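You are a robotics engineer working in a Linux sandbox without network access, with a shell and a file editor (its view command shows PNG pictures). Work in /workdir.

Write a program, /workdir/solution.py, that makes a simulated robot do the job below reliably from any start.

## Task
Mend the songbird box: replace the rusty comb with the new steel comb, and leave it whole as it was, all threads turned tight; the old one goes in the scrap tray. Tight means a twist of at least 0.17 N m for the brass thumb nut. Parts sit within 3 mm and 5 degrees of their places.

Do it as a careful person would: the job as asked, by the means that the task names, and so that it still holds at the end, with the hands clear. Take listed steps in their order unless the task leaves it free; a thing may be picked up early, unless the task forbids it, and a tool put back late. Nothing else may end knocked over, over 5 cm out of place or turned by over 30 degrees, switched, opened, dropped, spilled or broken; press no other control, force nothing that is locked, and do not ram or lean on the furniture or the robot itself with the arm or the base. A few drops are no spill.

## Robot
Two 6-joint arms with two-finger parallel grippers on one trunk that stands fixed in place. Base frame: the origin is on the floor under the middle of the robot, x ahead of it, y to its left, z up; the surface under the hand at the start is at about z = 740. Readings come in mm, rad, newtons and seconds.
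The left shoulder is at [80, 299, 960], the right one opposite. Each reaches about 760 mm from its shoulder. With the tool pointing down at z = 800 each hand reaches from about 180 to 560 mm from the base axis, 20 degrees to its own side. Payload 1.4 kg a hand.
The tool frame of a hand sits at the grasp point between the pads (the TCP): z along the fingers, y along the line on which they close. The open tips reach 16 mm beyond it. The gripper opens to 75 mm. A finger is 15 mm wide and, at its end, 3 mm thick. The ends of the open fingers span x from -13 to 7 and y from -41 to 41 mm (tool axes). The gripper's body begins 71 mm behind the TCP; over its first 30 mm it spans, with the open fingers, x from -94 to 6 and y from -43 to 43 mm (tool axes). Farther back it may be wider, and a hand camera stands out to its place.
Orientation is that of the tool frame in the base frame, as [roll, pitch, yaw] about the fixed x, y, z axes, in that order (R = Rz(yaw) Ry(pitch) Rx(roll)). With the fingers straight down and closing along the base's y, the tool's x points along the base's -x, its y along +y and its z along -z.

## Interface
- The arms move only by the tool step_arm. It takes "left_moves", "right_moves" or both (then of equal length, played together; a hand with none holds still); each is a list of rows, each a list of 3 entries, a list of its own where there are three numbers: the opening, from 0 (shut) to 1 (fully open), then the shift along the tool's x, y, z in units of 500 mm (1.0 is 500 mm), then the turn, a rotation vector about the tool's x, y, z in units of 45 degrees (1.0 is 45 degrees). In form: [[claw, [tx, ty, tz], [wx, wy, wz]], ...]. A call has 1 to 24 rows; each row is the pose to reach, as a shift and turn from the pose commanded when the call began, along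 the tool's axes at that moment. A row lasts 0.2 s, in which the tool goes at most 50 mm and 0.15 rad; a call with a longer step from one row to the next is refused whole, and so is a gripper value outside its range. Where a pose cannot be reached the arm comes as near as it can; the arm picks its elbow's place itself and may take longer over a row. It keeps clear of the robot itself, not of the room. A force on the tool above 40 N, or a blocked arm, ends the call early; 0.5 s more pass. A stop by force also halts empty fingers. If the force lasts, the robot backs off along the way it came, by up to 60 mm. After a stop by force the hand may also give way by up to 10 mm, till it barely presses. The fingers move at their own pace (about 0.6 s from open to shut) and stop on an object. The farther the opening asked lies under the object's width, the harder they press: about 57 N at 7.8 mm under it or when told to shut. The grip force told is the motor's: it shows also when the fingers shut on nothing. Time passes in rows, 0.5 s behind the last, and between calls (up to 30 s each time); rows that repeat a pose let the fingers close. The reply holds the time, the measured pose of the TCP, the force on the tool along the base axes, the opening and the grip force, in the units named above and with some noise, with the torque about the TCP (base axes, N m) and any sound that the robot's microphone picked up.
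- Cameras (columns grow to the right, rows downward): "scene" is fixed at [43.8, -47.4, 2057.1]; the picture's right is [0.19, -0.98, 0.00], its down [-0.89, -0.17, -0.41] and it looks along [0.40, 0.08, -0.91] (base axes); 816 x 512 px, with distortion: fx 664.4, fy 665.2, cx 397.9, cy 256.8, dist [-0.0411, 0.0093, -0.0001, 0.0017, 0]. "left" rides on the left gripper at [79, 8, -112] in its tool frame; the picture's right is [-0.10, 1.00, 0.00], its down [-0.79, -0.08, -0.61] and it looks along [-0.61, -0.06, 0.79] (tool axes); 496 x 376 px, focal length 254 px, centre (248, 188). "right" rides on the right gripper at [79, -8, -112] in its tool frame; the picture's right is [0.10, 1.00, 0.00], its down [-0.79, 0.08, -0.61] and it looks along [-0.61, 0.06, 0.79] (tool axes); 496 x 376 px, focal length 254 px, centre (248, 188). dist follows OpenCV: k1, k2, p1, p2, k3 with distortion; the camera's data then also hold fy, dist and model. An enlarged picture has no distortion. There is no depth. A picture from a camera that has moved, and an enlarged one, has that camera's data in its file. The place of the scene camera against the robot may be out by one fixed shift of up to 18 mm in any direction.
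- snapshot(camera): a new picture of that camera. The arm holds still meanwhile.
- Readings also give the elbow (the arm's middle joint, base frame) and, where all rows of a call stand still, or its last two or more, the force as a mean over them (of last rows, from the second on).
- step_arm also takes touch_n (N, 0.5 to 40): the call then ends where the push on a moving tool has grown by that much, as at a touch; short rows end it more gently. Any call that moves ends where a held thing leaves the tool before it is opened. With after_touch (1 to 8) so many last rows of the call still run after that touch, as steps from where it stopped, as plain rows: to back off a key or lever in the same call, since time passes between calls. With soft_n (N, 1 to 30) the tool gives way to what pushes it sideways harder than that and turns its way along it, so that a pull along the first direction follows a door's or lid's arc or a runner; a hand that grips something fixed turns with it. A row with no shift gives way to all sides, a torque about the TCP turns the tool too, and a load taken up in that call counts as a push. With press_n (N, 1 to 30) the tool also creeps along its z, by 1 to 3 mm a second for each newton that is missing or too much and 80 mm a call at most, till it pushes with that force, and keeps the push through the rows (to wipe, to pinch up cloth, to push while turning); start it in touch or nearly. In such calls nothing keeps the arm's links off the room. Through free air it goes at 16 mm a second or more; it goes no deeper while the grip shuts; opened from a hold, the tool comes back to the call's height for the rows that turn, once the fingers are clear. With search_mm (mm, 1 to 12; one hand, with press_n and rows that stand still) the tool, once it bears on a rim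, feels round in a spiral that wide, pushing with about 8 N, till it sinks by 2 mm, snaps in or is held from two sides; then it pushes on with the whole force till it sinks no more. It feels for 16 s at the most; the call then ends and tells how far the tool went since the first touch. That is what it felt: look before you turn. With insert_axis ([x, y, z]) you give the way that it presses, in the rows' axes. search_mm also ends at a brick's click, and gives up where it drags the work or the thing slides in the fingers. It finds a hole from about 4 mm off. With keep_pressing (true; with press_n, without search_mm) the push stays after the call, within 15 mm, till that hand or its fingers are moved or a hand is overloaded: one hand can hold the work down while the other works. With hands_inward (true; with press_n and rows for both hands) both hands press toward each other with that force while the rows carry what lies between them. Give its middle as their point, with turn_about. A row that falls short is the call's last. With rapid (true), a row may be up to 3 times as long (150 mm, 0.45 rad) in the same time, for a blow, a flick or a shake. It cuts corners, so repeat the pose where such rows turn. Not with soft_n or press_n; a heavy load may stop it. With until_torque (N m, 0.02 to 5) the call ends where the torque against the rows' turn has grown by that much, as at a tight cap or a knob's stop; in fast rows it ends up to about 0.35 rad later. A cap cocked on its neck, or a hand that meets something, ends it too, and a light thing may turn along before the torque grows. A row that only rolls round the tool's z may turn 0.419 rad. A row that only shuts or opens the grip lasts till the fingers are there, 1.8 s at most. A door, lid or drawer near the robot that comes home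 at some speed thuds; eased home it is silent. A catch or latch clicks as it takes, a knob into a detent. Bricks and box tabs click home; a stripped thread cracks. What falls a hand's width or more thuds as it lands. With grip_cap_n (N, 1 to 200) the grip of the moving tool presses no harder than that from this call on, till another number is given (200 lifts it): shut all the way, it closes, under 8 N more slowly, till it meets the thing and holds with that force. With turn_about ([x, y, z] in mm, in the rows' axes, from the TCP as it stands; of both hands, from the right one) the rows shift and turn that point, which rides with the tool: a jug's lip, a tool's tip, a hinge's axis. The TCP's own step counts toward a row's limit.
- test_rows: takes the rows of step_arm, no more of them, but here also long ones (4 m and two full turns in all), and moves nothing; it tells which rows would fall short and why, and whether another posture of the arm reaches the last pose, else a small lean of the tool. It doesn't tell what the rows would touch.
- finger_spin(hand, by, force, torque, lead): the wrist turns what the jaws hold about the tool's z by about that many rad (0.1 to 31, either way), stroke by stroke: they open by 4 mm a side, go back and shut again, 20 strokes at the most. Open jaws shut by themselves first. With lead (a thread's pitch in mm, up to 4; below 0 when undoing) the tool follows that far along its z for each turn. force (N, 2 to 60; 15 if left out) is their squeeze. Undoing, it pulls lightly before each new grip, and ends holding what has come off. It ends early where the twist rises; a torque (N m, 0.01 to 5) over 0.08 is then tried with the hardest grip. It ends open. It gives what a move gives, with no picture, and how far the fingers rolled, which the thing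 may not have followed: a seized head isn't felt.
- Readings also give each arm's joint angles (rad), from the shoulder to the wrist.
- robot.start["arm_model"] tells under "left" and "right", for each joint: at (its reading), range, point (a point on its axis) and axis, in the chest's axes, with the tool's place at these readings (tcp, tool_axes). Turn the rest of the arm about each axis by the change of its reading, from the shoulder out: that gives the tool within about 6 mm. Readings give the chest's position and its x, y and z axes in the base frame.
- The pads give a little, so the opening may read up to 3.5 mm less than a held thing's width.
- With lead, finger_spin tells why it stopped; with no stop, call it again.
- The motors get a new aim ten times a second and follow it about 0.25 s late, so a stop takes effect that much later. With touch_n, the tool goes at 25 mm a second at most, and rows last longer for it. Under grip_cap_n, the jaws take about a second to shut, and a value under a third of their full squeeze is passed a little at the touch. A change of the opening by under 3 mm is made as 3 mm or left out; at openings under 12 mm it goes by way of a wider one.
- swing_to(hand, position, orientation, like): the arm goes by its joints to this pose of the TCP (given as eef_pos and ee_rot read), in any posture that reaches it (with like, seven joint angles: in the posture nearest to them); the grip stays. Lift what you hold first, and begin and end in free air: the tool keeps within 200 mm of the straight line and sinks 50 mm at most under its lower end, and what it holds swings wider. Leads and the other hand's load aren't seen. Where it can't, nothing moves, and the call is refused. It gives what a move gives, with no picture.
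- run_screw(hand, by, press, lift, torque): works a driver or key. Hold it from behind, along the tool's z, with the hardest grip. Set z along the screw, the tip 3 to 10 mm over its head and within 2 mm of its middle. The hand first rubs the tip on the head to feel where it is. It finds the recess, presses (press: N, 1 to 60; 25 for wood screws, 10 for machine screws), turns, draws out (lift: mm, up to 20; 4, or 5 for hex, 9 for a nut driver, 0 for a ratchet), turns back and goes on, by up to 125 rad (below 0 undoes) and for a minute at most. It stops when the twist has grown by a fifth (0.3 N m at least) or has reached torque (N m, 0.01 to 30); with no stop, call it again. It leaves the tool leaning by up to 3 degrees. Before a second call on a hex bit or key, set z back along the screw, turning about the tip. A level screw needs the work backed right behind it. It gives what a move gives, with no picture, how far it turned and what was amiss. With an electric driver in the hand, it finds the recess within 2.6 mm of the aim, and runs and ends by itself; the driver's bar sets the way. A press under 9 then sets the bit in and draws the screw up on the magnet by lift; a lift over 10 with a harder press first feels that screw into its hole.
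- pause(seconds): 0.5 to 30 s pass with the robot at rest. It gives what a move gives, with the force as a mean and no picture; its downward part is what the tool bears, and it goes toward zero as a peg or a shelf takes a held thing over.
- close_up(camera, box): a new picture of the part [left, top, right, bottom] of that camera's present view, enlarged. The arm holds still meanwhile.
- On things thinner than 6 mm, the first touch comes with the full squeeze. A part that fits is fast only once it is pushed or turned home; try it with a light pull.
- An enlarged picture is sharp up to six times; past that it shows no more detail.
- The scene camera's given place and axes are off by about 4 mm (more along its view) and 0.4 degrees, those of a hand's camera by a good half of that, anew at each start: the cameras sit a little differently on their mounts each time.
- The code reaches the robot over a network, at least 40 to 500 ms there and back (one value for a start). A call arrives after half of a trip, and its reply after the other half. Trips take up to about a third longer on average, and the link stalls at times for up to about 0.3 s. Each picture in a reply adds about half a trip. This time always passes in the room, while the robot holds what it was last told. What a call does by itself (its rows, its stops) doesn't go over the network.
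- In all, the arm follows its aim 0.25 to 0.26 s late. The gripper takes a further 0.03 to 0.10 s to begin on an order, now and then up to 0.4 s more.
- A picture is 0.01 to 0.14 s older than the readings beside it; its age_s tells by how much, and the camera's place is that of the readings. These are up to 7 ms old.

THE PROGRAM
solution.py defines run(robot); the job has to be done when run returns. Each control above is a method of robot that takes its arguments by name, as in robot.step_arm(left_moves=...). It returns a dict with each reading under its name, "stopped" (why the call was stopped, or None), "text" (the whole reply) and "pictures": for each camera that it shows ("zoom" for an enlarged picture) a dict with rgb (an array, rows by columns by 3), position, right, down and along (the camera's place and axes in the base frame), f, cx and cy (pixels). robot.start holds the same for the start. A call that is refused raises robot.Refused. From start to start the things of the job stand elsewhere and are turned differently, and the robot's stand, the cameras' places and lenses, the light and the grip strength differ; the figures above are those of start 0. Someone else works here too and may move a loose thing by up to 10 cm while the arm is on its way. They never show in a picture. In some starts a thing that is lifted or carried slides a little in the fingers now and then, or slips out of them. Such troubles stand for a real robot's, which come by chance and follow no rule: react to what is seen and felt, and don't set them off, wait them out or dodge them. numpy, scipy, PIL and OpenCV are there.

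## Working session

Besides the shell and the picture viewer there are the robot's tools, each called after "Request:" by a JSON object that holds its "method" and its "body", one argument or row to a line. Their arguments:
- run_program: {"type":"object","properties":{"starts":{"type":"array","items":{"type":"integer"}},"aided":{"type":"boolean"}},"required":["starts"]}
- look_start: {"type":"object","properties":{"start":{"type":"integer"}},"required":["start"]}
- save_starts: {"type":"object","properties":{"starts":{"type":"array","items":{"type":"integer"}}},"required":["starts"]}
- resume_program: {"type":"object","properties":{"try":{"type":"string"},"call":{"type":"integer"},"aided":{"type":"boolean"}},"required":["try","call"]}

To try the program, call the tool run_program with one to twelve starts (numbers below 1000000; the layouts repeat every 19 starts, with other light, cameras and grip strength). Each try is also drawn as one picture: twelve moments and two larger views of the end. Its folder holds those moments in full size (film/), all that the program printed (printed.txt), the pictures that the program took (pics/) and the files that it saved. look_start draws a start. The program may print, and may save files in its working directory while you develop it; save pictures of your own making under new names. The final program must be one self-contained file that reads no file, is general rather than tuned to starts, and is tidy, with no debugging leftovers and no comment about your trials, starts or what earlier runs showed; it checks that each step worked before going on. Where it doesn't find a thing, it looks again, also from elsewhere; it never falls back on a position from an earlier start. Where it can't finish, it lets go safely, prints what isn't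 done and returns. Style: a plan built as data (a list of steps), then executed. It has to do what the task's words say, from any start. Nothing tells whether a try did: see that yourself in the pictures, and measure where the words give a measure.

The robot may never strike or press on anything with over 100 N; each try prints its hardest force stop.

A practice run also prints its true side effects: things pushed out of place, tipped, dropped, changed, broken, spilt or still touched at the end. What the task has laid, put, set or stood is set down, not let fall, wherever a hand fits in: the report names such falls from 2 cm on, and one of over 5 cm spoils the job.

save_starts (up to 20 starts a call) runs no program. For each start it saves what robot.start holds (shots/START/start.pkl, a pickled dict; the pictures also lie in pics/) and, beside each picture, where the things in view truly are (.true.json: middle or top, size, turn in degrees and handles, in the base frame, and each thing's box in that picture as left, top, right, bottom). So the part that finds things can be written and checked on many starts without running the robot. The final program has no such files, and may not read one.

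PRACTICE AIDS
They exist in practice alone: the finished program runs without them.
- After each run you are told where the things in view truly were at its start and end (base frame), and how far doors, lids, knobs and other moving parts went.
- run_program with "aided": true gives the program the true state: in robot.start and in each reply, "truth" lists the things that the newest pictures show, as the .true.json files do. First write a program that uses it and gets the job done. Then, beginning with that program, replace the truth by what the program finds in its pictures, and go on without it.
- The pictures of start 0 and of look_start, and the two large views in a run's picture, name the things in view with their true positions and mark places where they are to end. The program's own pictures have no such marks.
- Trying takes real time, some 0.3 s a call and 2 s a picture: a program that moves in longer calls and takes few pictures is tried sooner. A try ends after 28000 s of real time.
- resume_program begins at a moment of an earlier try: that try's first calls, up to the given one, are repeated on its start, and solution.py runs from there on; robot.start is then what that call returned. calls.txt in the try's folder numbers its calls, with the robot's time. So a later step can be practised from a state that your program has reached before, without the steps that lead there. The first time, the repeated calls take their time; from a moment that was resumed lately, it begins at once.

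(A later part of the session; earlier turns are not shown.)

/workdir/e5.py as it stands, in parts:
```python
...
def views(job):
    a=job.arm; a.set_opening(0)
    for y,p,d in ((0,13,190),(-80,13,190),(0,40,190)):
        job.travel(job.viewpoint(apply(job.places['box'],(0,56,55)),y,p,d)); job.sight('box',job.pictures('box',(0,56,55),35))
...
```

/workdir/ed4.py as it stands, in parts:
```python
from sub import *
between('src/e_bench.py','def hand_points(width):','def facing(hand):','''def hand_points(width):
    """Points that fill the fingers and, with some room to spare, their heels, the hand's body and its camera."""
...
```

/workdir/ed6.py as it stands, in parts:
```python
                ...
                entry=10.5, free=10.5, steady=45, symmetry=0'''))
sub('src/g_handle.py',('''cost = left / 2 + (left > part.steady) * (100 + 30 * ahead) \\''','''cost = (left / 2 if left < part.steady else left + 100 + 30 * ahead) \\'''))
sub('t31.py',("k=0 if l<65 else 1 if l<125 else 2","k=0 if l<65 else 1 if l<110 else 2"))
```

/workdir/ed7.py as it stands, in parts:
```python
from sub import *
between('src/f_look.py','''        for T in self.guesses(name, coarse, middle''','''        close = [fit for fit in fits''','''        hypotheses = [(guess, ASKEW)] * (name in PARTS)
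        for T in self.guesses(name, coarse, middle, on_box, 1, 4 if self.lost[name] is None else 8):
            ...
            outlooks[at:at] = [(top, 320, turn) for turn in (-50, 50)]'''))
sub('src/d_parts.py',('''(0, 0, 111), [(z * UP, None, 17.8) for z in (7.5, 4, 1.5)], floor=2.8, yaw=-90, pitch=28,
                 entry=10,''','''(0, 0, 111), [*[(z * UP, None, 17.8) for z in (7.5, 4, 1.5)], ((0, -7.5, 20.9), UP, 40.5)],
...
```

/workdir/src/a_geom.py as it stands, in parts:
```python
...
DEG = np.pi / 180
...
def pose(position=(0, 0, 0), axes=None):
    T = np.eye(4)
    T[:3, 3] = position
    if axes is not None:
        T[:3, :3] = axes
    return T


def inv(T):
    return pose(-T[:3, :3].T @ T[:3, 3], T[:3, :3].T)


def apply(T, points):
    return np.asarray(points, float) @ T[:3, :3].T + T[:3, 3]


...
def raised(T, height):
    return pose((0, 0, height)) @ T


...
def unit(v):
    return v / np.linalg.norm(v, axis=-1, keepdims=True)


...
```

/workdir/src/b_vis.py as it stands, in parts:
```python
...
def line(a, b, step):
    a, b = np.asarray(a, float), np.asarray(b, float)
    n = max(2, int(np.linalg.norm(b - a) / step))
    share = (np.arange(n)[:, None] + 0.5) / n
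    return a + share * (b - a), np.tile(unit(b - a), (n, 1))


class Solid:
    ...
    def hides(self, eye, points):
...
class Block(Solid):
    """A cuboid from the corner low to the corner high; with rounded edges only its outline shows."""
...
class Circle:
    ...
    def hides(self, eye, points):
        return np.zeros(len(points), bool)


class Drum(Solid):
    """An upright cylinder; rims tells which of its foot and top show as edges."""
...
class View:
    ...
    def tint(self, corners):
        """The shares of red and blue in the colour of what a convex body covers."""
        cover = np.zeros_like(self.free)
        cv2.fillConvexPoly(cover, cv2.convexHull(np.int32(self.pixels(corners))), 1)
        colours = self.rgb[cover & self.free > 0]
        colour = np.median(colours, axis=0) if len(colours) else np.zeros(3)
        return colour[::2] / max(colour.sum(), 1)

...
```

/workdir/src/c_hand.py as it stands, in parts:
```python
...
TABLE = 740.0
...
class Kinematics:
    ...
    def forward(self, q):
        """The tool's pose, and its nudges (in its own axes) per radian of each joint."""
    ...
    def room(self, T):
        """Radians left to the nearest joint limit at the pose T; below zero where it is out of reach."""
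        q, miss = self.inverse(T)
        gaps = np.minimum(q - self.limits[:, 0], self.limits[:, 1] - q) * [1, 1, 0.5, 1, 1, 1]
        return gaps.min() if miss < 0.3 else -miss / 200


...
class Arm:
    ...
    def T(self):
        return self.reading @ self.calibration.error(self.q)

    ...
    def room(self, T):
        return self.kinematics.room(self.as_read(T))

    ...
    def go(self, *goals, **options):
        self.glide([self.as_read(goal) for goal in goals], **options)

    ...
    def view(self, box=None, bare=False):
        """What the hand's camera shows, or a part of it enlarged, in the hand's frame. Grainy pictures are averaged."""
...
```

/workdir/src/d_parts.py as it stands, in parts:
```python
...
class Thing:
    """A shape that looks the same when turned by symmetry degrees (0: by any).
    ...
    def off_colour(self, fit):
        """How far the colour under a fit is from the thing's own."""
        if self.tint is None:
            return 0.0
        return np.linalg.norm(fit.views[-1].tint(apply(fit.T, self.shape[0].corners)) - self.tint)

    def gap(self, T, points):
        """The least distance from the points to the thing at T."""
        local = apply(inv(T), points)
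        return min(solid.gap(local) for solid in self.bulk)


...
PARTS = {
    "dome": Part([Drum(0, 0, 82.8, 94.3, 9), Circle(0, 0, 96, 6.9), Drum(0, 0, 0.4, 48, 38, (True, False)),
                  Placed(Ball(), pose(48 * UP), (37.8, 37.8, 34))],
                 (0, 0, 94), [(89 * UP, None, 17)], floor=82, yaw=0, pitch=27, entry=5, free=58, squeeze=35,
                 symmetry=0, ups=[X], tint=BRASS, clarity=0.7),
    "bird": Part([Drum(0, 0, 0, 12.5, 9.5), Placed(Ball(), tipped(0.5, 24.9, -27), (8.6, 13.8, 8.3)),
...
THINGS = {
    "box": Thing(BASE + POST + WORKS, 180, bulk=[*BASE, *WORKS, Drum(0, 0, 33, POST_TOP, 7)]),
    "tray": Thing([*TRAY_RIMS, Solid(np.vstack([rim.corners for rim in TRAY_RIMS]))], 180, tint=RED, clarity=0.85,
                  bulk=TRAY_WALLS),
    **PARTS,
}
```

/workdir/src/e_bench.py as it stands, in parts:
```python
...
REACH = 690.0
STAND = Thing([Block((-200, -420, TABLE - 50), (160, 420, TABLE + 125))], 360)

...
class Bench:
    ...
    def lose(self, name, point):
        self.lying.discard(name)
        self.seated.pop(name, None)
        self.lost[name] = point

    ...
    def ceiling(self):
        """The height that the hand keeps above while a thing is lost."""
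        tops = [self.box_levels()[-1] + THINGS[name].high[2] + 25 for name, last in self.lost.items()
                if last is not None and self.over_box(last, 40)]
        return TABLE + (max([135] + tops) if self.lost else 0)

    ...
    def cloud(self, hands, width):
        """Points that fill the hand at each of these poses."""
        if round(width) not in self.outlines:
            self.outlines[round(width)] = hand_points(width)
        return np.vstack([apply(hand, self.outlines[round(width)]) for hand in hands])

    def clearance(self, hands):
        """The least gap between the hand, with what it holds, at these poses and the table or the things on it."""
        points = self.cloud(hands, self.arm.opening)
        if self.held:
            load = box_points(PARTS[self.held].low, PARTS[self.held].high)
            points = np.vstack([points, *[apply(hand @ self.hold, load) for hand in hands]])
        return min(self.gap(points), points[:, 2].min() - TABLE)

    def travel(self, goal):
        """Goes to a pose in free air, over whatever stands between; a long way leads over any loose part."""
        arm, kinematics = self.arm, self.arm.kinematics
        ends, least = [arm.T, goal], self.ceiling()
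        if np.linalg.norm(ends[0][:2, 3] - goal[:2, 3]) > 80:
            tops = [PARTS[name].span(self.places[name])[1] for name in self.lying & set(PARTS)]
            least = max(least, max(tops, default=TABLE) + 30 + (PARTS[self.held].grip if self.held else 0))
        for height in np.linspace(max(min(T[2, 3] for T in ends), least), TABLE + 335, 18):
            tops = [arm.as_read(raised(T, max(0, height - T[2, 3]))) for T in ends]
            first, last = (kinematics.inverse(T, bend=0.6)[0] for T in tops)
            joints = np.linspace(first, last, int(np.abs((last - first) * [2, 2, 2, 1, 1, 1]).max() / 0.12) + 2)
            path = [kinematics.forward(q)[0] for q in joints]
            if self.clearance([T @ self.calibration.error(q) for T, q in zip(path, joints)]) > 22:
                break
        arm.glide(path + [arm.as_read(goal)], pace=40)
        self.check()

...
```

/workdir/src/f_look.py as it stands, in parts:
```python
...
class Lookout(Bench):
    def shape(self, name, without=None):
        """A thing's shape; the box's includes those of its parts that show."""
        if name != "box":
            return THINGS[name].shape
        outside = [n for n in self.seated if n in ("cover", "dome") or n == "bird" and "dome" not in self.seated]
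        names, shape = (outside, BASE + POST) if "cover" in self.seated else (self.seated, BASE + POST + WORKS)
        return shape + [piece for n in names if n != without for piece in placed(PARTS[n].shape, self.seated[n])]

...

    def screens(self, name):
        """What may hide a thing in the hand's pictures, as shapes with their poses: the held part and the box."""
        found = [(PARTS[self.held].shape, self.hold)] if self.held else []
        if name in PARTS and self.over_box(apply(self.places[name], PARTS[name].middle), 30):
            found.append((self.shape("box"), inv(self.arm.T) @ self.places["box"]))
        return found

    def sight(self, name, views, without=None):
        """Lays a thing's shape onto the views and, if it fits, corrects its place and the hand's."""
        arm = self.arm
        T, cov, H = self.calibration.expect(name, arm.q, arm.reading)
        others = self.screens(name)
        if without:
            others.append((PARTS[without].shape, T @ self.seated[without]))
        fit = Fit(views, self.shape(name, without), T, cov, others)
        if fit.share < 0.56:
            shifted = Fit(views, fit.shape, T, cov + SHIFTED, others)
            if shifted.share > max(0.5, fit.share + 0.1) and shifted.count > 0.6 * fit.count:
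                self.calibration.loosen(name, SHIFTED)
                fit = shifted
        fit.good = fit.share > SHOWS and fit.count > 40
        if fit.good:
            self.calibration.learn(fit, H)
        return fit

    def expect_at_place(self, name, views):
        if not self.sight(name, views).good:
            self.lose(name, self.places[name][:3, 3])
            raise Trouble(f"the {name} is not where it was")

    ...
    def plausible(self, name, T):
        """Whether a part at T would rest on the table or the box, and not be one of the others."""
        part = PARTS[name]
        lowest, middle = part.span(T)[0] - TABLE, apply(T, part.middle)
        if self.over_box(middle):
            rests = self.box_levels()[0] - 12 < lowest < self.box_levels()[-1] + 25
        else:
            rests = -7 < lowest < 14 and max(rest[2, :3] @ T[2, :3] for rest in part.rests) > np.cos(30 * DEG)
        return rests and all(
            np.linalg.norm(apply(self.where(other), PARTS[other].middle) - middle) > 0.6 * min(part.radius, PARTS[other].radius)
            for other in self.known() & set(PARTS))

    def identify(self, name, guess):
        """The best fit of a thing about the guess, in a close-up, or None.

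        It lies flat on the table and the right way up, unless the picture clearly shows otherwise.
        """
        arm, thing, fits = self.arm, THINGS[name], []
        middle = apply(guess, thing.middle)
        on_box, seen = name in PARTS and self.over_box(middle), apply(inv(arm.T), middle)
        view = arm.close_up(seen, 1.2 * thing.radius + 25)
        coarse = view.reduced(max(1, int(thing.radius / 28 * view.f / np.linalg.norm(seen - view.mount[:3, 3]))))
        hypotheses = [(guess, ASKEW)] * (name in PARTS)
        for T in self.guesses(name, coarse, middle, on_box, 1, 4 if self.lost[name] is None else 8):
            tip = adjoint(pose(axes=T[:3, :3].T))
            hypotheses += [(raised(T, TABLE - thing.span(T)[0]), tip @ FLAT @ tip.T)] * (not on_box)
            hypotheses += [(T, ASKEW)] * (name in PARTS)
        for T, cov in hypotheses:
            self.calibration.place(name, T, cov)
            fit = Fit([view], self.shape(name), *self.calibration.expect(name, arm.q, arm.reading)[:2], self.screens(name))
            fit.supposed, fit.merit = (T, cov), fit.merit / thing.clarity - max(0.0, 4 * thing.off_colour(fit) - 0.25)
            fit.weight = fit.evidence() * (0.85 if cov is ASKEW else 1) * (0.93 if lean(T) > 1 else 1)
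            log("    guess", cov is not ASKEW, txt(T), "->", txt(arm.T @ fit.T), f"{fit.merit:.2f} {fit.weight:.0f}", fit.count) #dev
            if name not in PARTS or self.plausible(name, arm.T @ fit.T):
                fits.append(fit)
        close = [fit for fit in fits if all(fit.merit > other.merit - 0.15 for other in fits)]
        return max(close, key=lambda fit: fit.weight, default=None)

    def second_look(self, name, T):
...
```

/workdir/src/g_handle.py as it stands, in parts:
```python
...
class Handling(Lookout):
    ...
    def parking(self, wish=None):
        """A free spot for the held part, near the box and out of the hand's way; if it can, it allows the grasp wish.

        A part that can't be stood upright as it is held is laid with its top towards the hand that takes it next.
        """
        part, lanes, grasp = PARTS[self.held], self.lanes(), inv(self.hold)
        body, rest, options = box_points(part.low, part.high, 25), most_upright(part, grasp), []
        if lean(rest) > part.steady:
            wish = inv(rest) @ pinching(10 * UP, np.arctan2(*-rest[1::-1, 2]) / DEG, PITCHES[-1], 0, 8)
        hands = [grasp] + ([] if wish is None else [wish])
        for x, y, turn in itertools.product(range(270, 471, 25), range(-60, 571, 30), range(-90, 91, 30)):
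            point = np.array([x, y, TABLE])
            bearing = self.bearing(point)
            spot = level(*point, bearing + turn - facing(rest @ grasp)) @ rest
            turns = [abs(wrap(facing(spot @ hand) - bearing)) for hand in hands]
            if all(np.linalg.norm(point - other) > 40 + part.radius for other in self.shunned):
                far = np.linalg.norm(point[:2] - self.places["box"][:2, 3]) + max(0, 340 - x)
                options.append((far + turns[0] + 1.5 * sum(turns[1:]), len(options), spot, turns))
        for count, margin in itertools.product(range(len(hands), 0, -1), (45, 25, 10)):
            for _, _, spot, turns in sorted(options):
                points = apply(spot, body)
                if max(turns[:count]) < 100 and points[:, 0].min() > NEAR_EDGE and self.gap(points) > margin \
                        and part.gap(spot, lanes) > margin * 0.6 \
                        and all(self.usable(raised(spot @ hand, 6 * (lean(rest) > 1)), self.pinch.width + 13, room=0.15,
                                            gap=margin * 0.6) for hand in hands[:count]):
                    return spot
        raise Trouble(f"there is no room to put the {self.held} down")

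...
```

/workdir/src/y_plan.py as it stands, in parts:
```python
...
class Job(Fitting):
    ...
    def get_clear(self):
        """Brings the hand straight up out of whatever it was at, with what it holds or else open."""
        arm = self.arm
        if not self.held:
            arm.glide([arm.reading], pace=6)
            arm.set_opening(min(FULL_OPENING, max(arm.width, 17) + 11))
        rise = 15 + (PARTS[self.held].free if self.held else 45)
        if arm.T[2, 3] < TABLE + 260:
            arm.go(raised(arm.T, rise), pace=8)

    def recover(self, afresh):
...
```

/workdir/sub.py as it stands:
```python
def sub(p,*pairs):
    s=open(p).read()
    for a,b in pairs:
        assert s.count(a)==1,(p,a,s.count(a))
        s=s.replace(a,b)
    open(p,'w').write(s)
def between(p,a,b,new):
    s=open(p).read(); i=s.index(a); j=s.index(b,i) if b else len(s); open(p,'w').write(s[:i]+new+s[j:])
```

```bash
cd /workdir && cat > ed8.py <<'EOF'
from sub import *
sub('src/e_bench.py',
('''STAND = Thing([Block((-200, -420, TABLE - 50), (160, 420, TABLE + 125))], 360)''',
'''STAND = Thing([Block((-200, -420, TABLE - 50), (175, 420, TABLE + 130)), Drum(60, 300, TABLE, 1030, 60)], 360)'''),
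('''    def travel(self, goal):''','''    def off_stand(self, hand):
        """The pose, moved ahead till the hand is well clear of the robot's own stand."""
        while STAND.gap(pose(), self.cloud([hand], self.arm.opening)) < 30:
            hand = pose(8 * X) @ hand
        return hand

    def travel(self, goal):'''),
('''            path = [kinematics.forward(q)[0] for q in joints]''','''            path = [self.off_stand(kinematics.forward(q)[0]) for q in joints]'''))
sub('src/y_plan.py',('''            arm.go(raised(arm.T, rise), pace=8)
''','''            arm.go(self.off_stand(raised(arm.T, rise)), pace=8)
'''))
sub('src/g_handle.py',('''            if all(np.linalg.norm(point - other) > 40 + part.radius for other in self.shunned):''',
'''            if np.linalg.norm(point[:2] - self.shoulder) > 240 \\
                    and all(np.linalg.norm(point - other) > 40 + part.radius for other in self.shunned):'''))
sub('src/d_parts.py',('''        if self.tint is None:
            return 0.0
        return np.linalg.norm(fit.views[-1].tint(apply(fit.T, self.shape[0].corners)) - self.tint)
''','''        view, corners = fit.views[-1], self.shape[0].corners
        eye = apply(inv(fit.T), view.mount[:3, 3])
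        if self.tint is None or np.mean(np.any([piece.hides(eye, corners) for piece in self.shape[1:]], axis=0)) > 0.85:
            return 0.0
        return np.linalg.norm(view.tint(apply(fit.T, corners)) - self.tint)

    def tilt(self, T):
        """The degrees from its pose T to the nearest way in which it rests on a level surface."""
        ups = [unit(T[2, :3] * [1, 1, 0] + 1e-9 * X) if not self.symmetry and abs(rest[2, 2]) < 0.5 else rest[2, :3]
               for rest in self.rests]
        return np.arccos(min(1.0, max(up @ T[2, :3] for up in ups))) / DEG
'''))
between('src/f_look.py','    def screens(self, name):','    def sight(self, name, views, without=None):','''    def screens(self, name):
        """What may hide a thing from the hand's camera, as shapes with their poses in the hand's frame."""
        found = [(PARTS[self.held].shape, self.hold)] if self.held else []
        if name in PARTS:
            eye, middle = (self.arm.T @ self.arm.mount)[:3, 3], apply(self.places[name], PARTS[name].middle)
            found += [(self.shape(other), inv(self.arm.T) @ self.places[other]) for other in self.lying - {name, "tray"}
                      if THINGS[other].gap(self.places[other], line(eye, middle, 10)[0]) < PARTS[name].radius]
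        return found

''')
sub('src/f_look.py',
('''        if not self.sight(name, views).good:
            self.lose(name, self.places[name][:3, 3])''','''        """Measures a thing, unless it is hidden; raises if it is gone."""
        fit = self.sight(name, views)
        if fit.count > 120 and not fit.good:
            self.lose(name, self.places[name][:3, 3])'''),
('''if hand[0, 3] < 600 and hand[1, 3] > -130 and hand[2, 3] > self.ceiling() and self.arm.room(hand) > 0.05 \\
                    and self.clearance([hand]) > 30:''','''if hand[0, 3] < 600 and -130 < hand[1, 3] < 700 and hand[2, 3] > self.ceiling() \\
                    and self.arm.room(hand) > 0.05 and self.clearance([hand]) > 30:'''),
('''max(rest[2, :3] @ T[2, :3] for rest in part.rests) > np.cos(30 * DEG)''','''part.tilt(T) < 30'''),
('''            fit.supposed, fit.merit = (T, cov), fit.merit / thing.clarity - max(0.0, 4 * thing.off_colour(fit) - 0.25)
''','''            oddness = max(0.0, 4 * thing.off_colour(fit) - 0.25) + max(0.0, thing.tilt(arm.T @ fit.T) - 12) / 100 * (not on_box)
            fit.supposed, fit.merit = (T, cov), fit.merit / thing.clarity - oddness
'''),
('''        close = [fit for fit in fits if all(fit.merit > other.merit - 0.15 for other in fits)]
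        return max(close, key=lambda fit: fit.weight, default=None)
''','''        if not fits:
            return None
        merit = max(fit.merit for fit in fits)
        best = max((fit for fit in fits if fit.merit > merit - 0.15), key=lambda fit: fit.weight)
        best.merit = merit
        return best
'''))
EOF
python ed8.py && sh dev.sh && for s in 1 4 5 7; do echo "--- $s"; grep -n -E "!!|stopped|heard: (thud|clat)" runs/030_start$s/dbg.txt | grep -v "torque grew\|steel comb (\|slipped out" | sed "s/('walnut cover', [^)]*), //; s/F=.* w=/w=/" | cut -c1-170 | head -30; done
```

```text
--- 1
401:!! LET FALL near nut (492,190,853,-0|2)
496:!! FOUND near nut (407,162,755,-43|179) mid [407. 162. 748.] [('brass thumb nu', [557.0, 196.0, 810.0], -90.0, 0)]
649:!! FOUND near nut (475,474,752,-67|90) mid [473. 481. 752.] [('brass thumb nu', [480.0, 478.0, 752.0], 24.0, 90)]
1008:!! LET FALL far nut (403,-12,762,-104|1)
1053:!! FOUND far nut (411,-14,752,-176|90) mid [418. -13. 752.] [('brass thumb nu', [430.0, -9.0, 752.0], -85.0, 90)]
1111:!! FOUND far nut (390,-60,742,-0|1) mid [390. -60. 749.] [('brass thumb nu', [402.0, -56.0, 747.0], -107.0, 0)]
1346:!! TROUBLE put the bird on the bird is not where it was
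1473:!! FOUND bird (362,213,740,74|0) mid [359. 214. 761.] [('yellow bird', [372.0, 213.0, 760.0], -14.0, 0)]
1488:!! LET FALL bird (373,207,783,76|0)
1533:!! FOUND bird (373,206,740,76|0) mid [369. 207. 761.] [('yellow bird', [382.0, 207.0, 760.0], -14.0, 0)]
--- 4
125:!! LET FALL bird (477,225,896,-0|1)
154:!! FOUND bird (480,212,844,26|90) mid [462. 200. 845.] [('yellow bird', [450.0, 204.0, 845.0], -47.0, 90)]
155:!! TROUBLE take the bird off the bird lies where the fingers can't take it
186:!! FOUND bird (479,212,844,25|90) mid [461. 201. 845.] [('yellow bird', [450.0, 204.0, 845.0], -47.0, 90)]
187:!! TROUBLE take the bird off the bird lies where the fingers can't take it
218:!! FOUND bird (479,212,845,25|90) mid [461. 201. 846.] [('yellow bird', [450.0, 204.0, 845.0], -47.0, 90)]
284:!! FOUND bird (335,302,750,106|93) mid [334. 281. 749.] [('yellow bird', [322.0, 283.0, 748.0], 7.0, 95)]
304:!! TROUBLE take the bird off something is in the way of the bird
355:!! FOUND bird (375,400,750,56|91) mid [365. 381. 751.] [('yellow bird', [354.0, 387.0, 750.0], -18.0, 91)]
415:!! FOUND bird (373,390,750,54|91) mid [363. 372. 751.] [('yellow bird', [351.0, 377.0, 750.0], -19.0, 91)]
480:!! FOUND bird (346,243,740,111|0) mid [342. 241. 761.] [('yellow bird', [330.0, 244.0, 760.0], 23.0, 0)]
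918:!! LET FALL far nut (350,379,791,-73|1)
1048:!! FOUND far nut (350,380,740,-0|0) mid [350. 380. 747.] [('brass thumb nu', [338.0, 383.0, 747.0], -53.0, 0)]
1141:!! LET FALL near nut (348,238,780,-102|0)
1271:!! FOUND near nut (320,215,754,-163|180) mid [320. 215. 747.] [('brass thumb nu', [506.0, 246.0, 810.0], 4.0, 0)]
1417:!! FOUND near nut (346,396,752,78|90) mid [344. 389. 752.] [('brass thumb nu', [506.0, 246.0, 810.0], 4.0, 0)]
1531:!! TROUBLE put the cover on the cover is not where it was
1573:!! FOUND cover (339,-119,740,-50|0) mid [ 339. -119.  782.] [('walnut cover', [328.0, -116.0, 782.0], -140.0, 0)]
--- 5
132:!! LET FALL cover (454,171,900,0|4)
217:!! FOUND cover (460,169,795,8|20) mid [460. 154. 834.] [('walnut cover', [463.0, 158.0, 833.0], -81.0, 20)]
577:!! LET FALL far nut (383,310,775,-144|0)
622:!! FOUND far nut (382,312,740,-0|0) mid [382. 312. 747.] [('brass thumb nu', [388.0, 312.0, 747.0], -120.0, 0)]
720:!! LET FALL near nut (343,240,812,-161|0)
765:!! FOUND near nut (342,238,740,-0|0) mid [342. 238. 747.] [('brass thumb nu', [507.0, 247.0, 810.0], -47.0, 0)]
--- 7
78:#42 19r  t=98 p=[462.2, 115.6, 1025.7] w=0.0 stopped in row 7 (left hand): the held thing left the tool; the commanded pose is now the measured one
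206:!! FOUND dome (281,-64,796,-102|109) mid [290. -19. 780.] [('clear dome', [296.0, -25.0, 777.0], -118.0, 108)]
213:!! TROUBLE take the dome off the dome is not where it was
340:!! FOUND dome (263,-62,791,-109|107) mid [281. -19. 777.] [('clear dome', [285.0, -23.0, 776.0], -72.0, 107)]
402:!! FOUND dome (344,83,740,0|1) mid [345.  83. 788.] [('clear dome', [351.0, 77.0, 788.0], 39.0, 0)]
479:!! LET FALL cover (479,114,887,0|3)
561:!! FOUND cover (500,119,795,-13|19) mid [494. 106. 835.] [('walnut cover', [502.0, 103.0, 834.0], -102.0, 20)]
890:#473 14r  t=1015 p=[489.2, 393.8, 876.7] w=0.0 stopped in row 5 (left hand): the held thing left the tool; the commanded pose is now the measured one
934:!! FOUND bar (438,464,740,7|0) mid [438. 464. 745.] [('clamp bar', [449.0, 459.0, 744.0], -84.0, 0)]
1138:!! LET FALL near nut (445,261,785,-89|1)
1268:!! FOUND near nut (444,261,740,-0|0) mid [444. 261. 747.] [('brass thumb nu', [556.0, 197.0, 810.0], 1.0, 0)]
1497:!! TROUBLE put the dome on the dome is not where it was
1539:!! FOUND dome (301,155,740,0|1) mid [302. 155. 789.] [('clear dome', [313.0, 152.0, 788.0], 40.0, 0)]
1555:!! LET FALL dome (331,155,795,0|2)
1600:!! FOUND dome (295,168,740,0|1) mid [295. 169. 788.] [('clear dome', [306.0, 166.0, 788.0], 41.0, 0)]
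```

```bash
cd /workdir && wc -l src/*.py && ls
```

```text
   98 src/a_geom.py
  356 src/b_vis.py
  268 src/c_hand.py
  153 src/d_parts.py
  130 src/e_bench.py
  260 src/f_look.py
  252 src/g_handle.py
  259 src/h_fit.py
  146 src/y_plan.py
  103 src/z_dev.py
 2025 total
barfit.py
birdfit.py
build.sh
cal1.pkl
cal1.py
cal2.py
dev.py
dev.sh
dimfit.py
domefit.py
dv.py
e10.py
e11.py
e3.py
e4.py
e5.py
e6.py
e7.py
e8.py
e9.py
ed1.py
ed2.py
ed3.py
ed4.py
ed5.py
ed6.py
ed7.py
ed8.py
exp1.py
exp2.py
fing.py
fing2.py
fits.py
inner.py
kin.py
lastpics.py
mont.py
near.py
o1.txt
o2.txt
old
parts.pkl
pat.py
pics
reach.py
reach2.py
reach3.py
reach4.py
runs
shots
solution.py
src
start0
sub.py
summ.py
t1.py
t10.py
t11.py
t12.py
t13.py
t14.py
t15.py
t16.py
t17.py
t18.py
t19.py
t2.py
t20.py
t21.py
t22.py
t23.py
t24.py
t25.py
t26.py
t27.py
t28.py
t29.py
t3.py
t30.py
t31.py
t32.py
t33.py
t34.py
t35.py
t36.py
t37.py
t38.py
t4.py
t5.py
t6.py
t7.py
t8.py
t9.py
v
```

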